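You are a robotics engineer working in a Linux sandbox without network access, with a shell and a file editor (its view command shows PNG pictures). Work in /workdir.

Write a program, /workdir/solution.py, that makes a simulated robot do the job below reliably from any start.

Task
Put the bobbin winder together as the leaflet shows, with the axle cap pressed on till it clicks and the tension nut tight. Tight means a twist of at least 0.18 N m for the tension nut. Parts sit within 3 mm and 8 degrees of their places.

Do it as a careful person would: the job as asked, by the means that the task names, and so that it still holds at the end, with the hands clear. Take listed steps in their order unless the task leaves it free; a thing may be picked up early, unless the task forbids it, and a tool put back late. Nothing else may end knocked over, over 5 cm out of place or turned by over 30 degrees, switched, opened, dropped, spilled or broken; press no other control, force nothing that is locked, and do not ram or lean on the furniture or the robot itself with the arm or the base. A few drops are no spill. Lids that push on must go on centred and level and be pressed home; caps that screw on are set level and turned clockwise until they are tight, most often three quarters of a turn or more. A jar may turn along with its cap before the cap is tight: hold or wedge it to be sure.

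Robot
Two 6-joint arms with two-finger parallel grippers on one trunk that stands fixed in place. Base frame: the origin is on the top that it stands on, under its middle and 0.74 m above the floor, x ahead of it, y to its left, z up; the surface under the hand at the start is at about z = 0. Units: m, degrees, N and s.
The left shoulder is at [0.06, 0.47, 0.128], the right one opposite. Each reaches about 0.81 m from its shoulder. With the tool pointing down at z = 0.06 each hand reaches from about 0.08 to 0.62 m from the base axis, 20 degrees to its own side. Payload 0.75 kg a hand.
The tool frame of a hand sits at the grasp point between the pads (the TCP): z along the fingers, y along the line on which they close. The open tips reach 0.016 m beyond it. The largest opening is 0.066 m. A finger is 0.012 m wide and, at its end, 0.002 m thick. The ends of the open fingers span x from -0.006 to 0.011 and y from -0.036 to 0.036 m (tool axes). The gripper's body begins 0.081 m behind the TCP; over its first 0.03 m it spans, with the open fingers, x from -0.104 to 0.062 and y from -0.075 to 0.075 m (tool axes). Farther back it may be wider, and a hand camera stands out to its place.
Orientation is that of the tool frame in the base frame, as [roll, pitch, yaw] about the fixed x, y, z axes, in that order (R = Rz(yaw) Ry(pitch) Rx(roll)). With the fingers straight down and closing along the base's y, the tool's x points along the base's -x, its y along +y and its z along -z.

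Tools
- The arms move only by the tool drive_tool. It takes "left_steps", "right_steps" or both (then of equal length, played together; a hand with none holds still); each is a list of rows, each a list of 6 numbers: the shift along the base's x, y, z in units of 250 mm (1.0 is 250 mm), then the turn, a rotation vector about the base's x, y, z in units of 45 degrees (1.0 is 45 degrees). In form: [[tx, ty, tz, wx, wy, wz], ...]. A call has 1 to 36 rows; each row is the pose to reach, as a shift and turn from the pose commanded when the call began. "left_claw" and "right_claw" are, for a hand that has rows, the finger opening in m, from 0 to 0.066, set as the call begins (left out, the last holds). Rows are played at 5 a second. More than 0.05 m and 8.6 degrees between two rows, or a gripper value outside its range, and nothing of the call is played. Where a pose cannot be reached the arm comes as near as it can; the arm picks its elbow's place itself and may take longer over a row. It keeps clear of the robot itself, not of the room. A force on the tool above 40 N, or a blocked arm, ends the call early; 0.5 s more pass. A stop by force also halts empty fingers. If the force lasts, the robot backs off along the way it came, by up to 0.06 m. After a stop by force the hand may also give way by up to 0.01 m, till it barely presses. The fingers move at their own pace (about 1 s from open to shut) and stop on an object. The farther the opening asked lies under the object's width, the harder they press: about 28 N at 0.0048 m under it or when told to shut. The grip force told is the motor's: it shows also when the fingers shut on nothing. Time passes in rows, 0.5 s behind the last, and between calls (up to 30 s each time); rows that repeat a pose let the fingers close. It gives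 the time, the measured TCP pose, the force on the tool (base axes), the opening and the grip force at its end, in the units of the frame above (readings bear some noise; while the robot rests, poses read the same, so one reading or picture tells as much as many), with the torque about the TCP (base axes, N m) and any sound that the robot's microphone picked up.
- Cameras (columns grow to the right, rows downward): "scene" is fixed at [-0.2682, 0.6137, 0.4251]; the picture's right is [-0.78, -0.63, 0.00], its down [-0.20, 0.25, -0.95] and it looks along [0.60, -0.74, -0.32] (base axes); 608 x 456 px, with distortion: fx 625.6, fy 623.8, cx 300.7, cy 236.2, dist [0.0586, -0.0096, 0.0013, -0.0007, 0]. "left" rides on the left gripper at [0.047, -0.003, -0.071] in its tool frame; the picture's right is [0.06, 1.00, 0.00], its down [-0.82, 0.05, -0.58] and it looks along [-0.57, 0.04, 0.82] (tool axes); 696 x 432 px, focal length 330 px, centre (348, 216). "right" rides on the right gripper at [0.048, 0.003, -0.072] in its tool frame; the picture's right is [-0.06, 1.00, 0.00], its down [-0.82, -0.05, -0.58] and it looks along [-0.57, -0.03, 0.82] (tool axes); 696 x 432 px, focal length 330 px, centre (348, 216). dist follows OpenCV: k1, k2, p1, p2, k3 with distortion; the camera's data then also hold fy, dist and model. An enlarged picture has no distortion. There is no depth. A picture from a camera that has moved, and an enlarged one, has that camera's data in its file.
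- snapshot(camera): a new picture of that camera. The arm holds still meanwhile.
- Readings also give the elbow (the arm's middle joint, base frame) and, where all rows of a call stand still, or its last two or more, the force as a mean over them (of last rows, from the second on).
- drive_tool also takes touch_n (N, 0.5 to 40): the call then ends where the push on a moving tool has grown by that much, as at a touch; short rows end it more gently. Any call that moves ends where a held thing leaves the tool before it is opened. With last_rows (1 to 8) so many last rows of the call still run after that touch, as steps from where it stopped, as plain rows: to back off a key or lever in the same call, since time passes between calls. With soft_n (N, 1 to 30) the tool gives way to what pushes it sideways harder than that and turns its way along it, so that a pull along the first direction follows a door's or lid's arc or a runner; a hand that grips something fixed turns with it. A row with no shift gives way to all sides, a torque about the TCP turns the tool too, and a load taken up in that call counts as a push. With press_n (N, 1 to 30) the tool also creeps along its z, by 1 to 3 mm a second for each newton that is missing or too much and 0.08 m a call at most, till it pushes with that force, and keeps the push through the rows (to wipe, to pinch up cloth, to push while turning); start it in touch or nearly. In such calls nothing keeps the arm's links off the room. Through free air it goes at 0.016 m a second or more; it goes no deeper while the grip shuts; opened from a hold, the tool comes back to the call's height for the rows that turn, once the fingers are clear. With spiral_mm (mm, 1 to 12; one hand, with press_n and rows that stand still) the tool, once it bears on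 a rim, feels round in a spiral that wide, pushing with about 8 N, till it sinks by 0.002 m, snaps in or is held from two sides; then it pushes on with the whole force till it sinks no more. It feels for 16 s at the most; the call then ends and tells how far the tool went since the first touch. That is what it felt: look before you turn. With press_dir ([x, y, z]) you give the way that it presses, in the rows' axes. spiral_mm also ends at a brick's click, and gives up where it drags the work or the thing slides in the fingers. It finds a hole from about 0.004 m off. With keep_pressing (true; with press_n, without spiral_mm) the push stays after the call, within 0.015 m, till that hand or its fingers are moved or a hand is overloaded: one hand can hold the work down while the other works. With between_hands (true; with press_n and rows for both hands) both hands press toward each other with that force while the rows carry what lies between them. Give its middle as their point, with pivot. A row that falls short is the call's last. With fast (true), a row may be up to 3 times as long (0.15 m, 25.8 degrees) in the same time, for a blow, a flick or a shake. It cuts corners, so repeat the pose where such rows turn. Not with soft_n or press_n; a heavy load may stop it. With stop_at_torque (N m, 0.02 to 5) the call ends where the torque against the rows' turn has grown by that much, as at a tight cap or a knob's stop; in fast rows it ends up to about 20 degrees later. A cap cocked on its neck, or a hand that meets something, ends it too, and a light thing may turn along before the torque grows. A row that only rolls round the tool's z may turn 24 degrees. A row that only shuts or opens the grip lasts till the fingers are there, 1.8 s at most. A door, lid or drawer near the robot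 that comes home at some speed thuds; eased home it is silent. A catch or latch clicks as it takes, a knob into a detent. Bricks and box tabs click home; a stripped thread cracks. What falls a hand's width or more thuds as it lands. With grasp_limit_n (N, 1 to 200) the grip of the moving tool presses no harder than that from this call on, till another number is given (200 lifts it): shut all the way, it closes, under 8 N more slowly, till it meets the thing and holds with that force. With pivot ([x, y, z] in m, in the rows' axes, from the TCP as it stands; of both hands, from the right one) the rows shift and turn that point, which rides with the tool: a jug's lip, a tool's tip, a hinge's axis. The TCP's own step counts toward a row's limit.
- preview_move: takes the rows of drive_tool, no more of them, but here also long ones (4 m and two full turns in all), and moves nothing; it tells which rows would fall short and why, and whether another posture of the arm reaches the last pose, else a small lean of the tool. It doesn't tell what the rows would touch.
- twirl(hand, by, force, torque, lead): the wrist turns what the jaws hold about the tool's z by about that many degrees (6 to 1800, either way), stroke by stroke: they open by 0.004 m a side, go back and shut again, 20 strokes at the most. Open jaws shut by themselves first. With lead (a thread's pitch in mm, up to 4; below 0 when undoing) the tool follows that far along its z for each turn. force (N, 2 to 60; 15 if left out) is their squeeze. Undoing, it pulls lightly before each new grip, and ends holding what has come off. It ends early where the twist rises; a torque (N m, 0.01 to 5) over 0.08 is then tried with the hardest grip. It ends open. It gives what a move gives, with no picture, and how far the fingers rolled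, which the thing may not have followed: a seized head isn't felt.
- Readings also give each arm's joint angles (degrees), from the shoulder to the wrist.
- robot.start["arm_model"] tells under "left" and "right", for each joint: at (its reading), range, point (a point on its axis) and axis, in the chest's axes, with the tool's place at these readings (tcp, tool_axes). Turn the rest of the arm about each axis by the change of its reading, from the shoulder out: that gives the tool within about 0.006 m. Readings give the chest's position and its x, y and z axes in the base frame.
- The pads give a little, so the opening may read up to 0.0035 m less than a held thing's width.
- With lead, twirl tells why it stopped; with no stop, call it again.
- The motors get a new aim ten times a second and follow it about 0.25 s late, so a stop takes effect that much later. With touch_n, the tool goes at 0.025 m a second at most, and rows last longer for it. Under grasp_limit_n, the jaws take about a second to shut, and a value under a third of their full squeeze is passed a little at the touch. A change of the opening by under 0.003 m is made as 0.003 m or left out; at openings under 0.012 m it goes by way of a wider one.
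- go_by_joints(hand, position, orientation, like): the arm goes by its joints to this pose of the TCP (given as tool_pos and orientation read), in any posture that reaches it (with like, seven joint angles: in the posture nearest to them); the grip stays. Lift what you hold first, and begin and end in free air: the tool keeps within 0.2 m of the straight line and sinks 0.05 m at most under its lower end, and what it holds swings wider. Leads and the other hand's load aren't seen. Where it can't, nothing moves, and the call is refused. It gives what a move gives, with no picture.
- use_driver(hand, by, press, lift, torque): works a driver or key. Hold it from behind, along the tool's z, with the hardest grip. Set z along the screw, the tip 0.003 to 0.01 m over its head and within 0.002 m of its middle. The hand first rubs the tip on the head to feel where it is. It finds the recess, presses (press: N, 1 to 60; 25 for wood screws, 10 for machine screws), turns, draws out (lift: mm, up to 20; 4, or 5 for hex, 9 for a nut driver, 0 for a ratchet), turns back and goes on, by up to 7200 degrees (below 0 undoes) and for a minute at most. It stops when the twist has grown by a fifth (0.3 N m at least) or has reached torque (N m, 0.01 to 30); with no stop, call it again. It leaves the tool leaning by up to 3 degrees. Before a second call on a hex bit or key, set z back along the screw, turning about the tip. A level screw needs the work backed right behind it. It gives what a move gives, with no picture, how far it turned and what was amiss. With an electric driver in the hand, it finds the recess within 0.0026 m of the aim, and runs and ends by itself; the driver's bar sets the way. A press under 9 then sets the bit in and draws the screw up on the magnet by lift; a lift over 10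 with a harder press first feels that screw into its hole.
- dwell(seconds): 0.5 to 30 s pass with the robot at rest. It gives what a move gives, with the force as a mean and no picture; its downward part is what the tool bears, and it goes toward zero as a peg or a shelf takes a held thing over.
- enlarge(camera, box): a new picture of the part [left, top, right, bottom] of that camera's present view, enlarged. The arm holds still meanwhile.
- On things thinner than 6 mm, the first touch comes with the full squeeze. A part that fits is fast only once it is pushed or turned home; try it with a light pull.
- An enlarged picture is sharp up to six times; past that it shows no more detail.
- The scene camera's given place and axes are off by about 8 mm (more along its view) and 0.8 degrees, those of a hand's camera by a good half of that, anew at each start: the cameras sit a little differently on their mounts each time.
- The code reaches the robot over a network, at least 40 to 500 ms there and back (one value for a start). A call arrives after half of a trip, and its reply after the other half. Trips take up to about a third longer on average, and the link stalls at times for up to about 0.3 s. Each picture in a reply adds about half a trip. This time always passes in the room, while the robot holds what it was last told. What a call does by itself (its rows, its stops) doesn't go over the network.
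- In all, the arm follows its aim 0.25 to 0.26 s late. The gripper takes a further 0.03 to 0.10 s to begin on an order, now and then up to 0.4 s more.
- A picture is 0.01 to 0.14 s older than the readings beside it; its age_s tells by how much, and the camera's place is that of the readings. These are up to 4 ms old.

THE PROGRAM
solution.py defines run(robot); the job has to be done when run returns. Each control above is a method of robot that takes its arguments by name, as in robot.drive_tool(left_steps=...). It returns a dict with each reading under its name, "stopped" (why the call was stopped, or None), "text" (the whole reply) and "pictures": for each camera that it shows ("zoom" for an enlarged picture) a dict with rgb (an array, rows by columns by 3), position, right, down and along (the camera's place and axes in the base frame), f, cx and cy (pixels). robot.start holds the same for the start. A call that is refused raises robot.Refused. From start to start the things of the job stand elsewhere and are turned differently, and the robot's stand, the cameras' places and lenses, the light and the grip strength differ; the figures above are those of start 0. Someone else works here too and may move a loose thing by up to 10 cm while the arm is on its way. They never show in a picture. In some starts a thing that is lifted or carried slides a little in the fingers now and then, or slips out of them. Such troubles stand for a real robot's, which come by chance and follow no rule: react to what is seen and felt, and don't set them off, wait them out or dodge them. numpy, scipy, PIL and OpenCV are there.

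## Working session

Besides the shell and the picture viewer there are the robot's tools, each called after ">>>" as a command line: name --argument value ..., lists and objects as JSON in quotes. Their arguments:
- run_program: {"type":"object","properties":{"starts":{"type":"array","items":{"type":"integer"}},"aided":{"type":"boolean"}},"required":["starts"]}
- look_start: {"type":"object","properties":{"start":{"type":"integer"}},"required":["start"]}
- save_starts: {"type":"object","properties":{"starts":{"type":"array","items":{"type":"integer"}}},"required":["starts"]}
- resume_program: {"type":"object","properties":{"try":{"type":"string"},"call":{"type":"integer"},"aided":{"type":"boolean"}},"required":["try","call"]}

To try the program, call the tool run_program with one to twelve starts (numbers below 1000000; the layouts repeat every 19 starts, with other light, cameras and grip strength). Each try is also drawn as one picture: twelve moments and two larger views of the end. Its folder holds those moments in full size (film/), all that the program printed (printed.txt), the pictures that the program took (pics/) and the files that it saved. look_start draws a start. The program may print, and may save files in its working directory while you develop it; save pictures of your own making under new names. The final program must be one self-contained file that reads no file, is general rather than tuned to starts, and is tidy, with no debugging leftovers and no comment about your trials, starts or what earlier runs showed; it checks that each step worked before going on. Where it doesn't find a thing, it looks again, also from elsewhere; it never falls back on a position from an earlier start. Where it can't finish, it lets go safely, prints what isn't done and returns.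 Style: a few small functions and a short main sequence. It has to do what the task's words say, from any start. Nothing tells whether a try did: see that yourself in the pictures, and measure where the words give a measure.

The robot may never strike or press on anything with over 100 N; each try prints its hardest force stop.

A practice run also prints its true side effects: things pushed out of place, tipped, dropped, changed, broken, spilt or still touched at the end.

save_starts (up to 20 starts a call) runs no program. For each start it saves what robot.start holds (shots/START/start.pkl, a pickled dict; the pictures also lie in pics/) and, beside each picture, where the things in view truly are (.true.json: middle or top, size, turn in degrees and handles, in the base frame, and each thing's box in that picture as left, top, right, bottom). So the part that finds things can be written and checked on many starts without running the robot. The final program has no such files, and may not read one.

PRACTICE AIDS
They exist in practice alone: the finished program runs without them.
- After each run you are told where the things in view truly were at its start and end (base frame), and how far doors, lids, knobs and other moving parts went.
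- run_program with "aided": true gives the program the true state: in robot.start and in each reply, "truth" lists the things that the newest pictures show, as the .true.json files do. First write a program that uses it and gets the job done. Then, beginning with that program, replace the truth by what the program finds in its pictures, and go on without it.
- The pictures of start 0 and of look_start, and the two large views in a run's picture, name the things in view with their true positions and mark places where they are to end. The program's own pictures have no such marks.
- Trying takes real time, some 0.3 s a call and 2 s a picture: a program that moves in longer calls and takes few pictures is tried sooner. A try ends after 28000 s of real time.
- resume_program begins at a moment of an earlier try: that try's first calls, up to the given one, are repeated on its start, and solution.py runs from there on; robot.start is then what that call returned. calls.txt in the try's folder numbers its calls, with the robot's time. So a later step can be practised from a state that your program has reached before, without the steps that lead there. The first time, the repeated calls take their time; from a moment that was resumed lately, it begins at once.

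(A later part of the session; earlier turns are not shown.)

```bash
cd /workdir && cat src/a_head.py src/b_model.py
```

```text
"""Puts the bobbin winder together in the order of its leaflet.

The hand cameras measure the fingers, the winder base and each part by fitting their outlines to
the edges in a picture. Lengths are in m unless they are multiplied by MM, angles in degrees unless
they are joint angles. A pose is a 4 x 4 matrix in the robot's base frame.
"""
from collections import namedtuple
from contextlib import suppress
from dataclasses import dataclass, replace
from functools import cached_property, lru_cache, partial
from itertools import chain, cycle, groupby, islice, product

import cv2
import numpy as np
from scipy.ndimage import gaussian_filter1d, maximum_filter
from scipy.optimize import least_squares
from scipy.spatial.transform import Rotation

MM = 0.001
X, Y, Z = np.eye(3)


# ---------------------------------------------------------------- poses

def unit(v):
    return v / np.maximum(np.linalg.norm(v, axis=-1, keepdims=True), 1e-12)


def frame(rotation=np.eye(3), position=(0, 0, 0)):
    pose = np.eye(4)
    pose[:3, :3], pose[:3, 3] = rotation, position
    return pose


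def inverse(pose):
    return frame(pose[:3, :3].T, -pose[:3, 3] @ pose[:3, :3])


def carry(pose, points):
    return np.asarray(points) @ pose[:3, :3].T + pose[:3, 3]


def shifted(pose, by):
    return frame(pose[:3, :3], pose[:3, 3] + by)


def spin(rotvec):
    """The rotation matrix of a rotation vector in radians."""
    return cv2.Rodrigues(np.asarray(rotvec, float))[0]


def turn(axis, degrees):
    return spin(np.radians(degrees) * axis)


def turn_onto(a, b):
    """The least rotation that takes the direction a to the direction b."""
    axis = np.cross(a, b)
    return spin(unit(axis) * np.arctan2(np.linalg.norm(axis), a @ b))


def turned(pose, rotation, about):
    return frame(rotation @ pose[:3, :3], about + rotation @ (pose[:3, 3] - about))


def difference(a, b):
    """Shift and rotation vector that lead from pose a to pose b."""
    return np.r_[b[:3, 3] - a[:3, 3], Rotation.from_matrix(b[:3, :3] @ a[:3, :3].T).as_rotvec()]


def moved(pose, by):
    return frame(spin(by[3:]) @ pose[:3, :3], pose[:3, 3] + by[:3])


def angle(a, b):
    return np.degrees(np.arccos(np.clip(unit(a) @ unit(b), -1, 1)))


def heading(v):
    return np.degrees(np.arctan2(v[1], v[0]))


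def wrapped(degrees):
    return (degrees + 180) % 360 - 180


def upright(pose):
    return frame(turn_onto(pose[:3, 2], Z) @ pose[:3, :3], pose[:3, 3])


def spun(pose, yaw):
    return pose @ frame(turn(Z, yaw))


def pointing_down(yaw=0.0, lean=0.0):
    """Tool axes: the hand camera faces along yaw, and lean tips the fingers back toward it."""
    return turn(Z, yaw) @ turn(Y, lean) @ np.diag([-1.0, 1.0, -1.0])


# ---------------------------------------------------------------- the things of the job

Pin = namedtuple("Pin", "foot radius top collar seat")


@dataclass(eq=False)
class Part:
    """A turned part. Its frame is in the middle of its underside, which ends at the height seat.

    rings are its edges (radius, height) and drums its solid lengths (radius, bottom, top). The
    fingers take it where it has this width, round the height grip and with their tips not below tips.
    play is how far above its seat it stays till it is screwed down.
    tints are the colours that it may have beside the grey board: how much redder, yellower and lighter.
    """
    name: str
    pin: Pin
    rings: np.ndarray
    drums: np.ndarray
    tints: list
    radius: float
    height: float
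    seat: float
    width: float
    grip: float
    tips: float
    play: float = 0.0

    @property
    def size(self):
        """How far it reaches from its middle."""
        return np.hypot(self.radius, self.height / 2)


def pin_in_mm(x, y, *sizes):
    return Pin(np.array([x, y, 0]) * MM, *np.multiply(sizes, MM))


def part_in_mm(name, pin, tints, rings, drums, **sizes):
    rings, drums = np.multiply(rings, MM), np.multiply(drums, MM)
    return Part(name, pin, rings, drums, tints, *rings.max(0), **{key: size * MM for key, size in sizes.items()})


BLACK, RED, GREEN, ORANGE = [(0, 0, -0.33)], [(0.63, 0.02, -0.18)], [(-0.35, 0.39, -0.19)], [(0.48, 0.4, -0.28)]
STEEL, BRASS = [(0.04, 0.03, 0.1)], [(0.23, 0.84, -0.15), (0.12, 0.6, 0.1), (0, 0.2, 0.25)]

# The winder base's frame is in the middle of its plate's top, x toward the axle.
PLATE, PLATE_ROUNDING, PLATE_TOP = np.array([220, 124, 20]) * MM, 3 * MM, 26 * MM
BOARD = np.array([330, 600, 6]) * MM
AXLE = pin_in_mm(52, 0, 5, 44.8, 11, 3.9)
STUB = pin_in_mm(-6, 0, 3, 23.6, 7, 3.9)
STUD = pin_in_mm(-62, -32, 3, 42.5, 8, 18)
SPOOL_PIN = pin_in_mm(-78, 32, 3, 52.8, 0, 0)
SHAFT = pin_in_mm(-6, 0, 2.8, 45, 8, 30)
PINS = (AXLE, STUB, STUD, SPOOL_PIN)

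SPINDLE = part_in_mm("tyred spindle", STUB, BLACK,
                     [(4, 0), (7.6, 0), (12.5, 1.5), (12.5, 10.5), (8, 12), (8, 25.5), (7.5, 26), (2.8, 26), (2.8, 40), (1.8, 41)],
                     [(12.5, 1.5, 10.5), (8, 12, 25.5), (2.8, 26, 40)], seat=4, width=16, grip=21, tips=15)
WHEEL = part_in_mm("crank wheel", AXLE, RED, [(45, 1), (45, 11), (44, 12), (39, 12), (37, 9), (13, 9), (13, 29.3), (5.25, 29.3)],
                   [(45, 1, 9), (13, 9, 29.3)], seat=4, width=26, grip=22, tips=14)
HANDLE = part_in_mm("crank handle", None, None, [(7, 12), (7, 39.5), (4.5, 42)], [(7, 12, 39.5)], seat=0, width=14, grip=0, tips=0)
HANDLE_FOOT = 34 * MM * X
CAP = part_in_mm("axle cap", AXLE, BLACK, [(6.7, 0), (11, 0), (11, 13), (8, 16)], [(11, 0, 13), (8, 13, 16)], seat=35, width=22, grip=8, tips=2)
DISC = part_in_mm("tension disc", STUD, STEEL, [(15, 0.5), (15, 3.5), (14.5, 4), (4.3, 4)], [(15, 0.5, 3.5)],
                  seat=18, width=30, grip=2, tips=-6)
UPPER_DISC = replace(DISC, name="second tension disc", seat=DISC.seat + DISC.height)
NUT = part_in_mm("tension nut", STUD, BRASS, [(4.1, 0), (8, 0), (12.8, 5), (12, 15), (4.1, 15)], [(8, 0, 5), (12.8, 5, 14)],
                 seat=26, width=26, grip=9.5, tips=2, play=6.5)
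BOBBIN = part_in_mm("bobbin", SHAFT, BRASS, [(3.15, 0), (10.2, 0), (10.2, 0.8), (10.2, 11.2), (10.2, 12), (3.15, 12)],
                    [(10.2, 0, 0.8), (4.1, 0.8, 11.2), (10.2, 11.2, 12)], seat=30, width=20.4, grip=6, tips=-5)
FELT = part_in_mm("spool felt", SPOOL_PIN, GREEN, [(20, 0.5), (20, 4.5), (19.5, 5), (4.6, 5), (3.6, 4)], [(20, 0.5, 4.5)],
                  seat=0, width=40, grip=2.5, tips=-5.5)
SPOOL = part_in_mm("thread spool", SPOOL_PIN, ORANGE, [(3.6, 0), (15.6, 0), (15.6, 3), (14.7, 3), (15.6, 53), (15.6, 56), (3.6, 56)],
                   [(15.6, 0, 3), (14.7, 3, 53), (15.6, 53, 56)], seat=5, width=31, grip=47, tips=38)
PARTS = (SPINDLE, WHEEL, CAP, DISC, UPPER_DISC, NUT, BOBBIN, FELT, SPOOL)
REVERSIBLE = (DISC, UPPER_DISC, BOBBIN, FELT, SPOOL)

# A finger in the tool frame, y counted from its inner face: what it covers in a picture, and its
# edges there (from, to, the way out, samples).
TIP = np.array([3, 0, 16]) * MM
FINGER_COVER = np.array([(7.8, 0, 16), (7.8, 1.6, 16), (15.8, 19, -24), (15.8, 300, -24), (-28, 300, -55),
                         (-28, 7, -55), (-1.8, 0, 15.5)]) * MM
FINGER_EDGES = (((7.8, 1.6, 16), (11.8, 10.25, -3.8), (0, 1, 1), 16),
                ((-1.8, -0.1, 15.5), (-12.5, 2.9, -13.8), (0, -1, 0), 18),
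                ((7.8, 0.05, 16), (-1.8, -0.1, 15.5), (0, -1, 1), 12),
                ((7.8, 0.05, 16), (7.8, 1.6, 16), (1, 0, 1), 2))
```

```bash
cd /workdir && cat src/c_vision.py
```

```text
# ---------------------------------------------------------------- pictures

def camera_pose(picture):
    axes = np.array([picture["right"], picture["down"], picture["along"]]).T
    return frame(Rotation.from_matrix(axes).as_matrix(), picture["position"])


class View:
    """A picture with its camera and, for a hand camera, the pose and opening of that hand."""

    def __init__(self, picture, camera, tool=None, gap=0.0):
        self.rgb, self.camera, self.tool, self.gap = picture["rgb"], camera, tool, gap
        self.eye, self.f = camera[:3, 3], picture["f"]
        self.middle = np.array([picture["cx"], picture["cy"]]) - 0.5
        self.size = np.array(self.rgb.shape[1::-1])
        if "dist" in picture:
            lens = np.array([[self.f, 0, self.middle[0]], [0, picture["fy"], self.middle[1]], [0, 0, 1]])
            pinhole = np.array([[self.f, 0, self.middle[0]], [0, self.f, self.middle[1]], [0, 0, 1]])
            self.rgb = cv2.undistort(self.rgb, lens, np.asarray(picture["dist"], float), None, pinhole)

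    def place(self, tool, mount):
        self.tool, self.camera, self.eye = tool, tool @ mount, carry(tool, mount[:3, 3])

    def depth(self, points):
        return np.maximum((points - self.eye) @ self.camera[:3, 2], 2 * MM)

    def pixels(self, points):
        across = (points - self.eye) @ self.camera[:3, :2]
        return self.middle + self.f * across / self.depth(points)[..., None]

    def on_level(self, pixels, height):
        """Where the rays through these pixels meet a level plane."""
        rays = (np.asarray(pixels) - self.middle) / self.f @ self.camera[:3, :2].T + self.camera[:3, 2]
        return self.eye + rays * (height - self.eye[2]) / np.minimum(rays[..., 2:], -0.01)

    @cached_property
    def colour(self):
        return cv2.GaussianBlur(self.rgb.astype(np.float32), (0, 0), 0.7)

    @cached_property
    def teal(self):
        red, green = self.colour[..., 0], self.colour[..., 1]
        return (green - red) / (cv2.GaussianBlur(green, (0, 0), 6) + 30)

    @cached_property
    def dark(self):
        return 0.5 / (1 + (self.colour.mean(2) / 75) ** 3)

    def channel(self, kind):
        return self.dark if kind == DARK_INSIDE else self.teal

    @cached_property
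    def blind(self):
        """The pixels at the picture's border and on the fingers."""
        free = np.ones(self.rgb.shape[:2], np.uint8)
        for side in (1, -1) if self.tool is not None else ():
            corners = (FINGER_COVER + self.gap / 2 * Y) * [1, side, 1]
            cv2.fillPoly(free, [self.pixels(carry(self.tool, corners)).astype(np.int32)], 0)
        blind = cv2.distanceTransform(free, cv2.DIST_L2, 3) < self.f * 0.009
        blind[:4] = blind[-4:] = blind[:, :4] = blind[:, -4:] = True
        return blind

    def shows(self, points):
        column, row = np.moveaxis(np.clip(self.pixels(points), 0, self.size - 1).astype(int), -1, 0)
        return ~self.blind[row, column]


def sample(image, pixels):
    pixels = np.asarray(pixels, np.float32)
    return cv2.remap(image, pixels[..., 0], pixels[..., 1], cv2.INTER_LINEAR, borderMode=cv2.BORDER_REPLICATE)


# ---------------------------------------------------------------- outlines
# An outline is an array with one row for each sample of an edge: its point, its tangent, the way
# out of the shape and what to look for there.

ANY_EDGE, TEAL_INSIDE, TEAL_OUTSIDE, DARK_INSIDE = 0, 1, -1, 2


def samples(points, tangents, outward, kind):
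    return np.hstack([*np.broadcast_arrays(points, tangents, outward), np.full((len(points), 1), kind)])


def circle(middle, radius, count, kind=ANY_EDGE):
    angles = (np.arange(count) + 0.5) * 2 * np.pi / count
    outward = np.stack([np.cos(angles), np.sin(angles), 0 * angles], 1)
    return samples(middle + radius * outward, np.cross(Z, outward), outward, kind)


def flank(a, b, radius, eye, toward, count, kind=ANY_EDGE):
    """One side of the silhouette of a rod from a to b."""
    along = unit(b - a)
    to_eye = eye - a - along * ((eye - a) @ along)
    across = unit(np.cross(along, to_eye))
    share = min(radius / np.linalg.norm(to_eye), 1.0)
    outward = unit(to_eye) * share + across * np.sign(across @ toward) * np.sqrt(1 - share ** 2)
    points = a + np.outer((np.arange(count) + 0.5) / count, b - a)
    return samples(points + radius * outward, along, outward, kind)


def behind(points, eye, drums):
    """Which points upright drums (x, y, radius, bottom, top) hide from the eye."""
    rays, hidden = eye - points, np.zeros(len(points), bool)
    rise = np.where(abs(rays[:, 2]) < 1e-9, 1e-9, rays[:, 2])
    for x, y, radius, bottom, top in drums:
        ends = np.sort([(bottom - points[:, 2]) / rise, (top - points[:, 2]) / rise], axis=0)
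        first, last = np.maximum(ends[0], 0), np.minimum(ends[1], 1)
        offsets = points[:, :2] - [x, y]
        nearest = np.clip(-(offsets * rays[:, :2]).sum(1) / ((rays[:, :2] ** 2).sum(1) + 1e-12), first, last)
        hidden |= (last > first) & (np.linalg.norm(offsets + nearest[:, None] * rays[:, :2], axis=1) < radius)
    return hidden


def part_outline(part, eye):
    rows = [circle(height * Z, radius, int(np.clip(radius / MM * 5, 20, 100))) for radius, height in part.rings]
    for radius, bottom, top in part.drums:
        count = int((top - bottom) / (1.6 * MM))
        if count >= 3 and np.linalg.norm(eye[:2]) > 1.3 * radius:
            rows += [flank(bottom * Z, top * Z, radius, eye, side * np.cross(Z, eye), count) for side in (1, -1)]
    rows = np.vstack(rows)
    solid = [(0, 0, radius - 0.15 * MM, bottom + 0.1 * MM, top - 0.1 * MM) for radius, bottom, top in part.drums]
    return rows[~behind(rows[:, :3], eye, solid)]


def base_outline(eye, fitted=()):
    """The rim of the plate and the bright faces of its pins, but not what fitted parts cover."""
    rows, half = [], PLATE[:2] / 2 - PLATE_ROUNDING
    for k, (out, along) in enumerate(((X, Y), (Y, X))):
        for side in (1, -1):
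            middle, reach = side * half[k] * out - PLATE_ROUNDING * Z, (half[1 - k] - 4 * MM) * along
            if side * eye[k] < half[k] + 2 * PLATE_ROUNDING:
                rows.append(flank(middle - reach, middle + reach, PLATE_ROUNDING, eye, side * out + Z,
                                  (36, 60)[k], TEAL_INSIDE))
    solid = []
    for pin in PINS:
        rows.append(circle(pin.foot + (pin.top - MM) * Z, pin.radius, 20, TEAL_OUTSIDE))
        if pin.collar:
            rows.append(circle(pin.foot + pin.seat * Z, pin.collar, 44, TEAL_OUTSIDE))
        solid.append((*pin.foot[:2], pin.radius + MM, 0, pin.top - 3 * MM))
    solid += [(*part.pin.foot[:2], part.radius + 2 * MM, 0, part.seat + part.height + 4 * MM) for part in fitted]
    rows = np.vstack(rows)
    return rows[~behind(rows[:, :3], eye, solid)]


def board_outline(eye):
    corners = np.array([(1, 1, 1), (-1, 1, 1), (-1, -1, 1), (1, -1, 1)]) * BOARD / 2
    return np.vstack([samples(np.linspace(a, b, 40), unit(b - a), np.cross(unit(b - a), Z), TEAL_INSIDE)
                      for a, b in zip(corners, np.roll(corners, -1, 0))])


def finger_outline(gap):
    rows = []
    for a, b, outward, count in FINGER_EDGES:
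        points = (a + np.outer((np.arange(count) + 0.5) / count, np.subtract(b, a))) * MM + gap / 2 * Y
        rows += [samples(points * mirror, unit(np.subtract(b, a)) * mirror, np.multiply(outward, mirror), DARK_INSIDE)
                 for mirror in ([1, 1, 1], [1, -1, 1])]
    return np.vstack(rows)


# ---------------------------------------------------------------- fitting outlines to pictures

Fit = namedtuple("Fit", "pose share count spread")
NO_FIT = Fit(np.eye(4), 0.0, 0, np.eye(6))


def placed_outline(view, outline, pose, hidden=None):
    """The samples that the view shows: their points, their normals in the picture and their kinds."""
    rows = outline(carry(inverse(pose), view.eye))
    points = carry(pose, rows[:, :3])
    shown = view.shows(points)
    if hidden:
        shown &= ~hidden(view, points)
    rows, points = rows[shown], points[shown]
    pixels = view.pixels(points)
    tangents, outward = (view.pixels(points + 1e-4 * rows[:, k:k + 3] @ pose[:3, :3].T) - pixels for k in (3, 6))
    normals = unit(tangents[:, ::-1] * [-1, 1])
    return points, normals * np.where((normals * outward).sum(1) < 0, -1, 1)[:, None], rows[:, 9]


def nearest_edges(view, points, normals, kinds, reach):
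    """Pixels of the best edge along each normal, and which samples found one."""
    pixels = view.pixels(points)
    limits = np.maximum(reach * view.f / view.depth(points), 2.0)[:, None]
    steps = np.arange(-np.ceil(limits.max()) - 3, np.ceil(limits.max()) + 3.1, 0.5)
    lines = pixels[:, None] + steps[:, None] * normals[:, None]
    beside = (normals[:, ::-1] * [-1, 1])[:, None]

    def slopes(image):
        return 2 * gaussian_filter1d(sum(sample(image, lines + k * beside) for k in (-1.5, 0, 1.5)) / 3, 1.6, 1, 1)

    if kinds.any():
        strength = -slopes(view.channel(kinds[0])) * np.sign(kinds)[:, None] / 0.009
    else:
        strength = np.linalg.norm(slopes(view.colour), axis=2) / 2.2
    peaks = (strength >= np.roll(strength, 1, 1)) & (strength > np.roll(strength, -1, 1))
    peaks &= (strength > 1) & (abs(steps) <= limits)
    best = np.clip((peaks * np.sqrt(abs(strength)) * np.exp(-0.5 * (steps / limits) ** 2)).argmax(1), 1, len(steps) - 2)
    a, b, c = (strength[np.arange(len(best)), best + k] for k in (-1, 0, 1))
    offsets = steps[best] + np.clip(0.25 * (a - c) / np.minimum(a - 2 * b + c, -1e-9), -0.25, 0.25)
    return pixels + offsets[:, None] * normals, peaks.any(1)


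def misfits(view, pose, local, normals, edges):
    """How far samples lie from their edges, the derivative by the pose, and the noise, all in m."""
    points = carry(pose, local)
    pixels, scale = view.pixels(points), view.depth(points) / view.f
    by_shift = np.c_[normals, -((pixels - view.middle) * normals).sum(1) / view.f] @ view.camera[:3, :3].T
    return (((pixels - edges) * normals).sum(1) * scale, np.c_[by_shift, np.cross(points - pose[:3, 3], by_shift)],
            np.hypot(0.3 * scale, 0.05 * MM))


def fit(views, outline, pose, reaches, guess, shift, tilt, hidden=None):
    """Draws the pose onto the edges, looking for them within each reach (mm) in turn.

    shift and tilt tell how far the guess may be off. The fit holds the pose, the share and count
    of the samples that lie on an edge, and the covariance of the pose.
    """
    prior = np.diag(np.r_[shift * np.ones(3), np.radians(tilt) * np.ones(3)] ** -2.0)
    for reach in np.multiply(reaches, MM):
        matches, shown = [], 0
        for view in views:
            points, normals, kinds = placed_outline(view, outline, pose, hidden)
            if len(points):
                edges, found = nearest_edges(view, points, normals, kinds, reach)
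                matches.append((view, carry(inverse(pose), points[found]), normals[found], edges[found]))
                shown += len(points)
        if not matches:
            return Fit(pose, 0.0, 0, np.linalg.inv(prior))
        for _ in range(4):
            errors, slopes, noise = map(np.concatenate, zip(*(misfits(m[0], pose, *m[1:]) for m in matches)))
            width = np.maximum(reach / 4, 1.5 * noise)
            weights = 1 / (1 + (errors / width) ** 2) ** 2 / (2 * width) ** 2
            stiffness = (slopes.T * weights) @ slopes + prior
            pose = moved(pose, np.linalg.solve(stiffness, prior @ difference(pose, guess) - slopes.T @ (weights * errors)))
    count = int((abs(errors) < 2.5 * noise).sum())
    return Fit(pose, count / shown, count, np.linalg.inv(stiffness))


def merit(found):
    return found.count * found.share ** 0.5


def best_of(fits):
    return max(fits, key=merit, default=NO_FIT)


@lru_cache(4)
def edge_field(view, kind, blur):
    """The slope of the channel in which edges of this kind show; for any edge, the colours' structure tensor."""
    if kind:
        image = cv2.GaussianBlur(view.channel(kind), (0, 0), blur)
        field = np.dstack([cv2.Sobel(image, -1, *d) / 8 for d in ((1, 0), (0, 1))])
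    else:
        gx, gy = (cv2.Sobel(np.log(view.colour + 20), -1, *d) / 8 for d in ((1, 0), (0, 1)))
        field = cv2.GaussianBlur(np.dstack([(gx * gx).sum(2), (gx * gy).sum(2), (gy * gy).sum(2)]), (0, 0), blur)
    return field * ~view.blind[..., None]


def edge_support(view, points, normals, kinds, shifts, step):
    """For each shift of the samples, how well edges run along them (0 to 1)."""
    blur = max(round(1.2 * step * view.f / view.depth(points).mean()) / 2, 0.8)
    field = edge_field(view, kinds[0], blur)
    scores, (nx, ny) = [], normals.T.astype(np.float32)
    for some in np.array_split(shifts, len(shifts) // 4000 + 1):
        values = np.moveaxis(sample(field, view.pixels(points + some[:, None])), -1, 0)
        if kinds.any():
            gx, gy = values
            strength = (-(gx * nx + gy * ny) * np.sign(kinds) - abs(gx * ny - gy * nx)) * blur / 0.03
        else:
            xx, xy, yy = values
            across = np.maximum(xx * nx * nx + 2 * xy * nx * ny + yy * ny * ny, 0)
            strength = (np.sqrt(across) - np.sqrt(np.maximum(xx + yy - across, 0))) * np.sqrt(blur) / 0.05
        strength = np.maximum(strength, 0)
        scores.append((strength / (1 + strength)).mean(1))
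    return np.concatenate(scores)


def search(view, outline, pose, span, rise, step, hidden=None, keep=3):
    """The poses with the most edge support, within span beside the given one and rise along the ray."""
    points, normals, kinds = placed_outline(view, outline, pose, hidden)
    if len(points) < 10:
        return []
    ray = unit(pose[:3, 3] - view.eye)
    beside = unit(np.cross(view.camera[:3, 1], ray))
    counts = int(span / step), int(span / step), int(rise / (5 * step))
    grid = np.stack(np.meshgrid(*(np.arange(-n, n + 1) for n in counts), indexing="ij"), -1)
    shifts = grid @ (step * np.array([beside, np.cross(ray, beside), 5 * ray]))
    every = slice(None, None, max(1, len(points) // 70))
    scores = edge_support(view, points[every], normals[every], kinds[every], shifts.reshape(-1, 3), step)
    scores = scores.reshape(grid.shape[:3])
    peaks = scores == maximum_filter(scores, (5, 5, 9))
    return [shifted(pose, shift) for shift in shifts[peaks][np.argsort(-scores[peaks])[:keep]]]


def fit_fingers(view, tool, gap):
    rows = finger_outline(gap)
    return best_of(fit([view], lambda eye: rows, pose, (3, 2, 1, 0.6, 0.6), pose, 0.02, 0.4)
                   for pose in search(view, lambda eye: rows, tool, 0.016, 0.028, 0.0008))


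def fit_base(views, guess, shift, tilt, fitted=(), hidden=None):
    """The winder base, near a guess that is off by about that shift and tilt."""
    outline = partial(base_outline, fitted=fitted)
    starts, reaches = [guess], (3, 2, 1, 0.6, 0.6)
    if np.max(shift) > 3 * MM:
        starts += search(views[0], outline, guess, 2.5 * shift, 2 * shift, 0.003, hidden, keep=2)
        reaches = (8, 6, 4) + reaches
    return best_of(fit(views, outline, start, reaches, guess, shift, tilt, hidden) for start in starts)


def find_base(view, fitted=(), hidden=None):
    """The winder base, looked for all round the biggest teal patch."""
    grid = np.stack(np.meshgrid(np.arange(0, 0.6, 0.004), np.arange(-0.4, 0.4, 0.004), [PLATE_TOP]), -1)[:, :, 0]
    teal = (sample(view.teal, view.pixels(grid)) > 0.12) & view.shows(grid)
    count, patches, stats, _ = cv2.connectedComponentsWithStats(cv2.erode(teal.astype(np.uint8), np.ones((5, 5))))
    if count < 2 or stats[1:, cv2.CC_STAT_AREA].max() < 250:
        return NO_FIT
    middle = grid[patches == 1 + stats[1:, cv2.CC_STAT_AREA].argmax()].mean(0)
    found = best_of(fit_base([view], frame(turn(Z, yaw), middle), 0.02, 5.0, fitted, hidden) for yaw in range(0, 360, 10))
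    return best_of(fit_base([view], spun(found.pose, yaw), 0.01, 5.0, fitted, hidden) for yaw in (0, 180))


def find_board(views, base):
    """The board on which the winder base stands."""
    guess = frame(position=base[:3, 3] * [1, 1, 0])
    starts = [frame(position=pose[:3, 3] * [1, 1, 0]) for view in views for pose in search(view, board_outline, guess, 0.16, 0, 0.005)]
    return best_of(fit(views, board_outline, start, (30, 20, 12, 8, 4), start, (0.1, 0.1, MM), (0.1, 0.1, 10)) for start in starts)


def find_handle(view, wheel):
    """The wheel's pose, turned till its x points at the wooden handle, which is yellower than the wheel."""
    yaws = np.arange(0, 360, 2)
    poses = [spun(wheel, yaw) for yaw in yaws]
    points = np.array([carry(pose, HANDLE_FOOT + np.outer(np.linspace(0.014, 0.04, 10), Z)) for pose in poses])
    red, green, blue = np.moveaxis(sample(view.colour, view.pixels(points)), -1, 0)
    wooden = np.clip((green - blue) / (red + 20), 0, 0.2) * view.shows(points)
    return poses[gaussian_filter1d(wooden @ np.linspace(2, 1, 10), 3, mode="wrap").argmax()]


def fit_part(view, part, guess, shift, tilt, hidden=None):
    """A part, near a guess that is off by about that shift (one figure, or one for each axis) and tilt."""
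    outline, step = partial(part_outline, part), max(part.radius / 22, 0.8 * MM)

    def fitted(start):
        return fit([view], outline, start, (2, 1.5, 1, 0.6, 0.4), guess, shift, tilt, hidden)

    found = best_of(map(fitted, [guess] + search(view, outline, guess, 2.5 * np.max(shift), 2 * np.min(shift), step, hidden)))
    ray = unit(found.pose[:3, 3] - view.eye)
    return best_of([found] + [fitted(shifted(found.pose, k * MM * ray)) for k in (-8, -4, 4, 8)])




def resting(part, rotation, point):
    """The part turned so, with its middle over the point and its lowest edge at the point's height."""
    (radii, heights), axis = part.rings.T, rotation[:, 2]
    lowest = (heights * axis[2] - radii * np.hypot(*axis[:2])).min()
    return frame(rotation, point - axis * [1, 1, 0] * part.height / 2 - lowest * Z)


def ways_to_lie(view, part, point, hidden):
    """Fits of a part near this point of the table: the best one upright and the best few turned any way."""
    outline, span, fits = partial(part_outline, part), 6 * MM + part.size / 2, []
    around, reaches = max(16, part.size / MM * 0.9), np.geomspace(span / MM / 3, 1.5, 5)
    for tilt in np.arange(0, 46 if part is WHEEL else 113 if part in REVERSIBLE else 181, 22.5):
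        for yaw in np.linspace(0, 360, int(around * np.sin(np.radians(tilt)) + 1), endpoint=False):
            guess = resting(part, turn(Z, yaw) @ turn(Y, tilt), point + 3 * MM * Z)
            fits += [fit([view], outline, start, reaches, start, 8 * MM, 15.0, hidden)
                     for start in search(view, outline, guess, span, 0, span / 10, hidden, keep=3 if tilt == 0 else 1)]
        if tilt == 0:
            standing, fits = best_of(fit_part(view, part, found.pose, 4 * MM, 4.0, hidden) for found in fits), []
            if standing.share > 0.72:
                break
    return [standing] + [fit_part(view, part, found.pose, 3 * MM, 8.0, hidden) for found in sorted(fits, key=merit)[-5:]]
```

```bash
cd /workdir && cat src/d_arm.py src/e_bench.py
```

```text
# ---------------------------------------------------------------- the arms

JOINTS = [0, 1, 3, 4, 5, 6]
PLAY = np.radians([0.22, 0.62, 0.4, 0.12, 0.08, 0.28])  # how far each joint trails its aim
LEAST_MOVE = np.radians(0.08)
MOST_INWARD = np.radians(76.3)  # the first joint's turn at which the arm would come too near the trunk
LEAST_BEND = np.radians(10)  # a straighter wrist flips round
LONGEST_REACH = 0.588  # from shoulder to wrist
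ELBOW_ROOM = 0.03  # how far an elbow may swing out beyond its shoulder, toward the wall
OPEN = 0.066


class Trouble(Exception):
    """A step did not work out."""


def turn_between(axis, a, b):
    """The turn about the axis, in radians, that brings a nearest to b."""
    return np.arctan2(axis @ np.cross(a, b), a @ b - (a @ axis) * (b @ axis))


class Chain:
    """The kinematics of an arm, from the model that the robot gives."""

    def __init__(self, model, chest):
        self.rest, self.limits = np.radians(model["at"])[JOINTS], np.radians(np.add(model["range"], [2, -2]))[JOINTS]
        self.limits[0, 1], self.limits[4, 0] = MOST_INWARD, LEAST_BEND
        self.points, self.axes = carry(chest, model["point"])[JOINTS], unit(np.array(model["axis"])[JOINTS])
        self.tool = frame(Rotation.from_matrix(np.transpose(model["tool_axes"])).as_matrix(), carry(chest, model["tcp"]))
        self.shoulder, self.elbow, self.wrist = self.points[[1, 2, 4]]
        self.wrist_in_tool = carry(inverse(self.tool), self.wrist)

    def link(self, joints, count):
        """How the link behind so many joints has moved from its rest."""
        motion = np.eye(4)
        for point, axis, change in list(zip(self.points, self.axes, joints - self.rest))[:count]:
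            rotation = spin(axis * change)
            motion = motion @ frame(rotation, point - rotation @ point)
        return motion

    def pose(self, joints):
        return self.link(joints, 6) @ self.tool

    def solve(self, pose):
        """The joint angles for a pose, elbow up and wrist bent down; out of reach, the arm is stretched."""
        axes, upper, fore = self.axes, self.elbow - self.shoulder, self.wrist - self.elbow
        reach, change = carry(pose, self.wrist_in_tool) - self.shoulder, np.zeros(6)
        change[0] = turn_between(axes[0], upper + fore, reach)
        cosine = (reach @ reach - upper @ upper - fore @ fore) / (2 * np.linalg.norm(upper) * np.linalg.norm(fore))
        change[2] = np.arccos(np.clip(cosine, -1, 1)) - turn_between(axes[2], upper, fore)
        change[1] = turn_between(axes[1], upper + spin(axes[2] * change[2]) @ fore, reach @ spin(axes[0] * change[0]))
        hand = self.link(self.rest + change, 3)[:3, :3].T @ pose[:3, :3] @ self.tool[:3, :3].T
        outward = axes[5] * np.sign(axes[5] @ self.tool[:3, 2])
        change[4] = np.radians(angle(fore, hand @ outward)) - turn_between(axes[4], fore, outward)
        change[3] = turn_between(axes[3], spin(axes[4] * change[4]) @ outward, hand @ outward)
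        roll = (spin(axes[3] * change[3]) @ spin(axes[4] * change[4])).T @ hand
        change[5] = turn_between(axes[5], axes[4], roll @ axes[4])
        return (self.rest + change + np.pi) % (2 * np.pi) - np.pi


class Arm:
    """One arm with its hand and camera. Poses are true ones: the readings put right by offsets."""

    def __init__(self, robot, name):
        self.robot, self.name, self.side = robot, name, 1 if name == "left" else -1
        self.chain = Chain(robot.start["arm_model"][name], frame(position=robot.start["chest position"]))
        self.offsets, self.lag = np.zeros(6), np.zeros(6)
        self.load = self.held = None  # the part in the fingers, and its pose in the tool frame
        self.clicked = False
        self.lookout_sides = cycle((0.2, 0.11, 0.29))  # how far to its side it goes to look round, by turns
        self.note(robot.start)
        self.command = frame(turn_onto(self.pose[:3, 2], -Z) @ self.pose[:3, :3], self.pose[:3, 3])
        self.sag = self.chain.solve(self.command) - self.joints
        self.lens = robot.start["pictures"][name]
        self.told_mount = inverse(self.pose) @ camera_pose(self.lens)
        self.mount = self.measured_mount(self.lens)

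    def measured_mount(self, picture):
        """The camera's pose in the tool frame, from where it sees the open fingers."""
        for _ in range(3):
            view = View(picture, camera_pose(picture))
            fingers = fit_fingers(view, view.camera @ inverse(self.told_mount), self.gap)
            if fingers.share > 0.6:
                return inverse(fingers.pose) @ view.camera
            self.follow(self.route([shifted(self.pose, 0.03 * self.side * Y)]))
            picture = self.robot.snapshot(camera=self.name)["pictures"][self.name]
        raise Trouble(f"the {self.name} camera does not make out the fingers")

    def note(self, reply):
        rotation = Rotation.from_euler("xyz", reply[f"{self.name}_orientation"], degrees=True).as_matrix()
        self.joints = self.chain.solve(frame(rotation, reply[f"{self.name}_tool_pos"]))
        self.gap, self.twist = reply[f"{self.name}_finger_gap"], -rotation[:, 2] @ reply[f"{self.name}_wrist_torque"]
        self.clicked |= any(sound in str(reply.get("heard")) for sound in ("snap", "click"))
        return reply

    @property
    def pose(self):
        return self.pose_at(self.joints)

    def pose_at(self, joints):
        return self.chain.pose(joints + self.offsets)

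    def joints_for(self, pose):
        return self.chain.solve(pose) - self.offsets

    def elbow_out(self, joints):
        return self.side * (carry(self.chain.link(joints, 2), self.chain.elbow) - self.chain.shoulder)[1]

    def strain(self, pose):
        """0 for a pose well within the arm's range, 1 at its limit and more beyond it."""
        joints = self.joints_for(pose)
        to_limits = np.degrees(np.minimum(joints - self.chain.limits[:, 0], self.chain.limits[:, 1] - joints))
        reach = np.linalg.norm(carry(pose, self.chain.wrist_in_tool) - self.chain.shoulder)
        return max(0, *(1 - (to_limits - [1.5, 3, 3, 13, 2, 13]) / 6), 1 + (reach - LONGEST_REACH) / 0.03,
                   self.elbow_out(joints) / ELBOW_ROOM)

    def within_reach(self, pose):
        """The pose, drawn in if it lies too far out, or pushed out if the elbow has no room."""
        out = carry(pose, self.chain.wrist_in_tool) - self.chain.shoulder
        beyond = np.linalg.norm(out[:2]) - np.sqrt((LONGEST_REACH + MM) ** 2 - out[2] ** 2)
        pose = shifted(pose, -max(beyond, 0) * unit(out * [1, 1, 0]))
        while self.elbow_out(self.joints_for(pose)) > ELBOW_ROOM + 3 * MM:
            pose = shifted(pose, 2 * MM * unit(out * [1, 1, 0]))
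        return pose

    def view_of(self, picture):
        self.joints = self.chain.solve(camera_pose(picture) @ inverse(self.told_mount))
        return View(picture, self.pose @ self.mount, self.pose, self.gap)

    def look(self):
        return self.view_of(self.robot.snapshot(camera=self.name)["pictures"][self.name])

    def look_at(self, point, reach):
        """An enlarged picture of all within reach of the point."""
        wide = View(self.lens, self.pose @ self.mount)
        half = wide.size / 2 * np.clip(2 * reach * wide.f / wide.depth(point) / wide.size[1], 0.2, 1)
        middle = np.clip(wide.pixels(point), half, wide.size - half)
        box = np.r_[middle - half, middle + half].round().astype(int).tolist()
        return self.view_of(self.robot.enlarge(camera=self.name, box=box)["pictures"]["zoom"])

    def send(self, aims, **options):
        """Plays rows of joint angles. Each joint ends short of its command by its sag and its lag."""
        poses = [self.chain.pose(np.clip(aim + self.sag, *self.chain.limits.T)) for aim in aims]
        first = difference(self.command, poses[0])
        count = int(max(np.linalg.norm(first[:3]) / 0.045, np.linalg.norm(first[3:]) / 0.14)) + 1
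        rows = [first * k / count for k in range(1, count)] + [difference(self.command, pose) for pose in poses]
        rows = (rows / np.repeat([0.25, np.pi / 4], 3)).tolist()
        try:
            reply = self.note(self.robot.drive_tool(**{f"{self.name}_steps": rows}, **options))
        except self.robot.Refused as refusal:
            raise Trouble(f"a move of the {self.name} arm was refused: {refusal}") from refusal
        reply["short"] = reply["stopped"] or "out of reach" in reply["text"]
        self.command = self.chain.pose(self.joints + self.sag) if reply["short"] else poses[-1]
        self.lag = self.chain.solve(self.command) - self.sag - self.joints
        return reply

    def drive(self, path, free=True, **options):
        """Leads each joint along the path by its play. With free, nothing is touched, so the sag shows."""
        before, lag, aims = self.joints, self.lag, []
        for last, joints in zip([before, *path], path):
            lag = np.where(abs(joints - last) > LEAST_MOVE, np.sign(joints - last) * PLAY, lag)
            aims.append(joints + lag)
        reply = self.send(aims, **options)
        if free and not reply["short"]:
            way = abs(self.joints - before)
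            sagged = (self.lag - lag) * (1 - np.exp(-0.5 * (way > np.radians(0.03)) - way.max() / 0.1))
            self.sag, self.lag = self.sag + sagged, self.lag - sagged
        return reply

    def follow(self, path, **options):
        for start in range(0, len(path), 30):
            stopped = self.drive(path[start:start + 30], **options)["stopped"]
            if stopped:
                raise Trouble(f"the {self.name} arm was stopped: {stopped}")

    def route(self, poses, step=0.03):
        """Rows of joint angles that take the hand straight from pose to pose, turning as its joints allow."""
        rows = [self.joints]
        for pose in map(self.within_reach, poses):
            first, change = rows[-1], self.joints_for(pose) - rows[-1]
            probes = [self.pose_at(first + share * change) for share in np.linspace(0, 1, 5)]
            start, shift = probes[0][:3, 3], pose[:3, 3] - probes[0][:3, 3]
            turning = 4 * max(np.linalg.norm(difference(a, b)[3:]) for a, b in zip(probes, probes[1:]))
            count = int(max(np.linalg.norm(shift) / step, turning / 0.1)) + 1
            way = (frame(self.pose_at(first + share * change)[:3, :3], start + share * shift) for share in np.arange(1, count + 1) / count)
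            rows += map(self.joints_for, map(self.within_reach, way))
        return rows[1:]

    def settle(self, pose, within, tries=6, step=0.015):
        """Goes straight to the pose and corrects till it is within that distance; the height counts a third."""
        def off():
            return np.linalg.norm(difference(self.pose, pose) * [1, 1, 0.33, 0.03, 0.03, 0.01])

        for _ in range(tries):
            if off() > within:
                self.follow(self.route([pose], step))
        if off() > within + 3 * MM:
            raise Trouble(f"the {self.name} hand does not get to its place")

    def lower(self, pose, step=3 * MM, **options):
        """Goes slowly to a pose where something may be in the way. Tells how far above it the hand stays."""
        path = self.route([pose], step)
        stopped = self.drive(path + path[-1:], free=False, **options)["stopped"]
        if stopped:
            raise Trouble(f"the {self.name} arm was stopped: {stopped}")
        return self.pose[2, 3] - pose[2, 3]

    def sweep(self, poses, **options):
        """Goes through poses a few degrees apart. Tells whether it was stopped on the way."""
        path = [self.joints_for(pose) for pose in poses]
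        return any(self.drive(rows, free=False, **options)["stopped"] for rows in np.array_split(path, len(path) // 25 + 1))

    def ease(self):
        """Takes back the push that the arm has built up against something."""
        aim = self.joints + np.clip(self.lag, -PLAY / 2, PLAY / 2)
        self.send([aim, aim])

    def rise(self, by, step=0.01):
        self.follow(self.route([shifted(self.pose, by * Z)], step))

    def set_gap(self, gap):
        self.send([self.joints + self.lag] * 2, **{f"{self.name}_claw": float(min(gap, OPEN))})

    def grips(self, part):
        return -4 * MM < self.gap - part.width < 2.5 * MM

# ---------------------------------------------------------------- the room and the ways through it

CRUISE = 0.125  # the height of the fingertips, or of what they carry, on the way
MAST = [(0, 0, 0.05, 0, 0.08), (0, 0, 0.028, 0, 0.6)]
LEAFLET_GAP, LEAFLET_SLOPE = 0.015, 0.3  # it stands behind the board and leans away


@lru_cache
def hand_points(gap):
    """Points all over the fingers, the gripper's body, the camera and the wrist, in the tool frame."""
    fingers = [(x, side * (gap / 2 / MM + y), 16 - up) for up in (0, 4, 8, 13, 19, 26, 33, 40, 50, 60, 72, 85) for side in (1, -1)
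               for x in np.linspace(-1.8 - 0.36 * up, 7.8 + 0.2 * min(up, 40), 3 + up // 14)
               for y in np.linspace(0, min(1.6 + 0.437 * up, 30), 2 + (up > 20))]
    blocks = (((-40, 45), 75, (-111, -81)), ((-104, 0), 30, (-150, -81)), ((30, 72), 25, (-125, -66)), ((-45, 45), 45, (-240, -111)))
    body = [(x, y, z) for xs, half, zs in blocks for x in np.linspace(*xs, 5) for y in np.linspace(-half, half, 5) for z in np.linspace(*zs, 3)]
    return np.array(fingers + body) * MM


def part_drums(part, place):
    """Upright drums (x, y, radius, bottom, top) that make up a part at this place."""
    if angle(place[:3, 2], Z) > 15:
        x, y, z = carry(place, part.height / 2 * Z)
        return [(x, y, part.size, 0, z + part.radius)]
    x, y, z = place[:3, 3]
    drums = [(x, y, radius, z + bottom, z + top) for radius, bottom, top in part.drums]
    return drums + (part_drums(HANDLE, place @ frame(position=HANDLE_FOOT)) if part is WHEEL else [])


def beside_plate(base, points):
    """How far the points lie outside the outline of the winder base's plate."""
    return (abs(carry(inverse(base), points))[..., :2] - PLATE[:2] / 2).max(-1)


class Bench:
    """The arms, and what is known of the board, the winder base and the parts."""

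    def __init__(self, robot):
        self.arms = [Arm(robot, "left"), Arm(robot, "right")]
        self.board = self.base = None
        self.loose, self.fitted, self.pegs = {}, [], []

    def seat(self, part):
        return self.base @ frame(position=part.pin.foot + part.seat * Z)

    def places(self):
        return [*self.loose.items(), *((part, self.seat(part)) for part in self.fitted)]

    def has_room(self, part, pose):
        """Whether the part can be at this pose: not sunk in, not afloat and not where another one is."""
        middle = carry(pose, part.height / 2 * Z)
        above = pose[2, 3] - resting(part, pose[:3, :3], middle)[2, 3] + middle[2] - self.level(middle)
        others = [carry(place, other.height / 2 * Z) for other, place in self.places() if other is not part]
        return -7 * MM < above < 0.045 and all(np.linalg.norm(middle - other) > 7 * MM for other in others)

    def clicked(self):
        """Whether a click has been heard since a part was last taken."""
        return any(arm.clicked for arm in self.arms)

    def drums(self, without=None):
        drums = MAST + self.pegs
        for pin in PINS:
            x, y, z = carry(self.base, pin.foot)
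            drums += [(x, y, pin.radius, z, z + pin.top), (x, y, pin.collar, z, z + pin.seat)]
        return drums + [drum for part, place in self.places() if part is not without for drum in part_drums(part, place)]

    def level(self, points):
        """The height of the table, the board or the plate under the points."""
        on_board = (abs(carry(inverse(self.board), points))[..., :2] < BOARD[:2] / 2).all(-1)
        return np.where(beside_plate(self.base, points) < 0, PLATE_TOP, on_board * BOARD[2])

    def clearance(self, tool, gap, drums):
        """How far the hand keeps from these drums, the table, the plate, the leaflet and whatever lies beside the board."""
        points, (x, y, radius, _, top) = carry(tool, hand_points(round(gap, 3))), np.transpose(drums)[..., None]
        to_drums = np.maximum(np.hypot(points[:, 0] - x, points[:, 1] - y) - radius, points[:, 2] - top)
        high = points[points[:, 2] > carry(tool, TIP)[2] + 0.015]
        to_plate = (abs(carry(inverse(self.base), points) + PLATE[2] * Z) - PLATE * [0.5, 0.5, 1]).max(1)
        ahead, beside, up = carry(inverse(self.board), high).T
        to_leaflet = np.maximum(BOARD[0] / 2 + LEAFLET_GAP + LEAFLET_SLOPE * up - ahead, abs(beside) - 0.24)
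        to_clutter = np.maximum(BOARD[1] / 2 + 0.09 - abs(beside), up - 0.12)
        body = points[carry(inverse(tool), points)[:, 2] < -0.06]
        over_plate = self.level(carry(tool, TIP)) == PLATE_TOP
        return min(to_drums.min(), to_leaflet.min(), to_clutter.min(), (body[:, 2] - self.level(body)).min(),
                   np.inf if over_plate else to_plate.min())

    def path_to(self, arm, goal):
        """Rows of joint angles that take the hand up, across and down to the goal."""
        def cruising(pose):
            lowest = min(carry(pose, TIP)[2], (pose @ arm.held)[2, 3] if arm.load else np.inf)
            return shifted(pose, max(CRUISE - lowest, 0) * Z)

        def trouble_on(path):
            poses = [arm.pose_at(joints) for joints in path[::2]]
            return (max(0.02 - min(self.clearance(pose, arm.gap, MAST) for pose in poses), 0)
                    + 0.01 * max(max(map(arm.strain, poses)) - 1, 0) + 1e-5 * len(path))

        start, end = cruising(arm.pose), cruising(goal)
        ways = [[start, end, goal]]
        for x, y in ((0.27, 0.2), (0.24, 0.1), (0.32, 0.28)):
            hub = (x, arm.side * y, max(start[2, 3], end[2, 3]))
            ways.append([start, frame(start[:3, :3], hub), frame(end[:3, :3], hub), end, goal])
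        return arm.route(ways[0]) if self.board is None else min(map(arm.route, ways), key=trouble_on)

    def park(self, arm):
        goal = frame(pointing_down(-90 * arm.side), (0.3, 0.36 * arm.side, 0.26))
        if np.linalg.norm(difference(arm.pose, goal)[:3]) > 0.03:
            arm.follow(self.path_to(arm, goal))

    def travel(self, arm, goal):
        """Takes the other hand out of the way and this one to the goal."""
        self.park(self.arms[arm is self.arms[0]])
        arm.follow(self.path_to(arm, goal))

    def hidden_by(self, without=None):
        """A test for the points that the other parts hide."""
        places = self.places() + [(arm.load, arm.pose @ arm.held) for arm in self.arms if arm.load]
        drums = [drum for part, place in places if part is not without for drum in part_drums(part, place)]
        return lambda view, points: behind(points, view.eye, drums)
```

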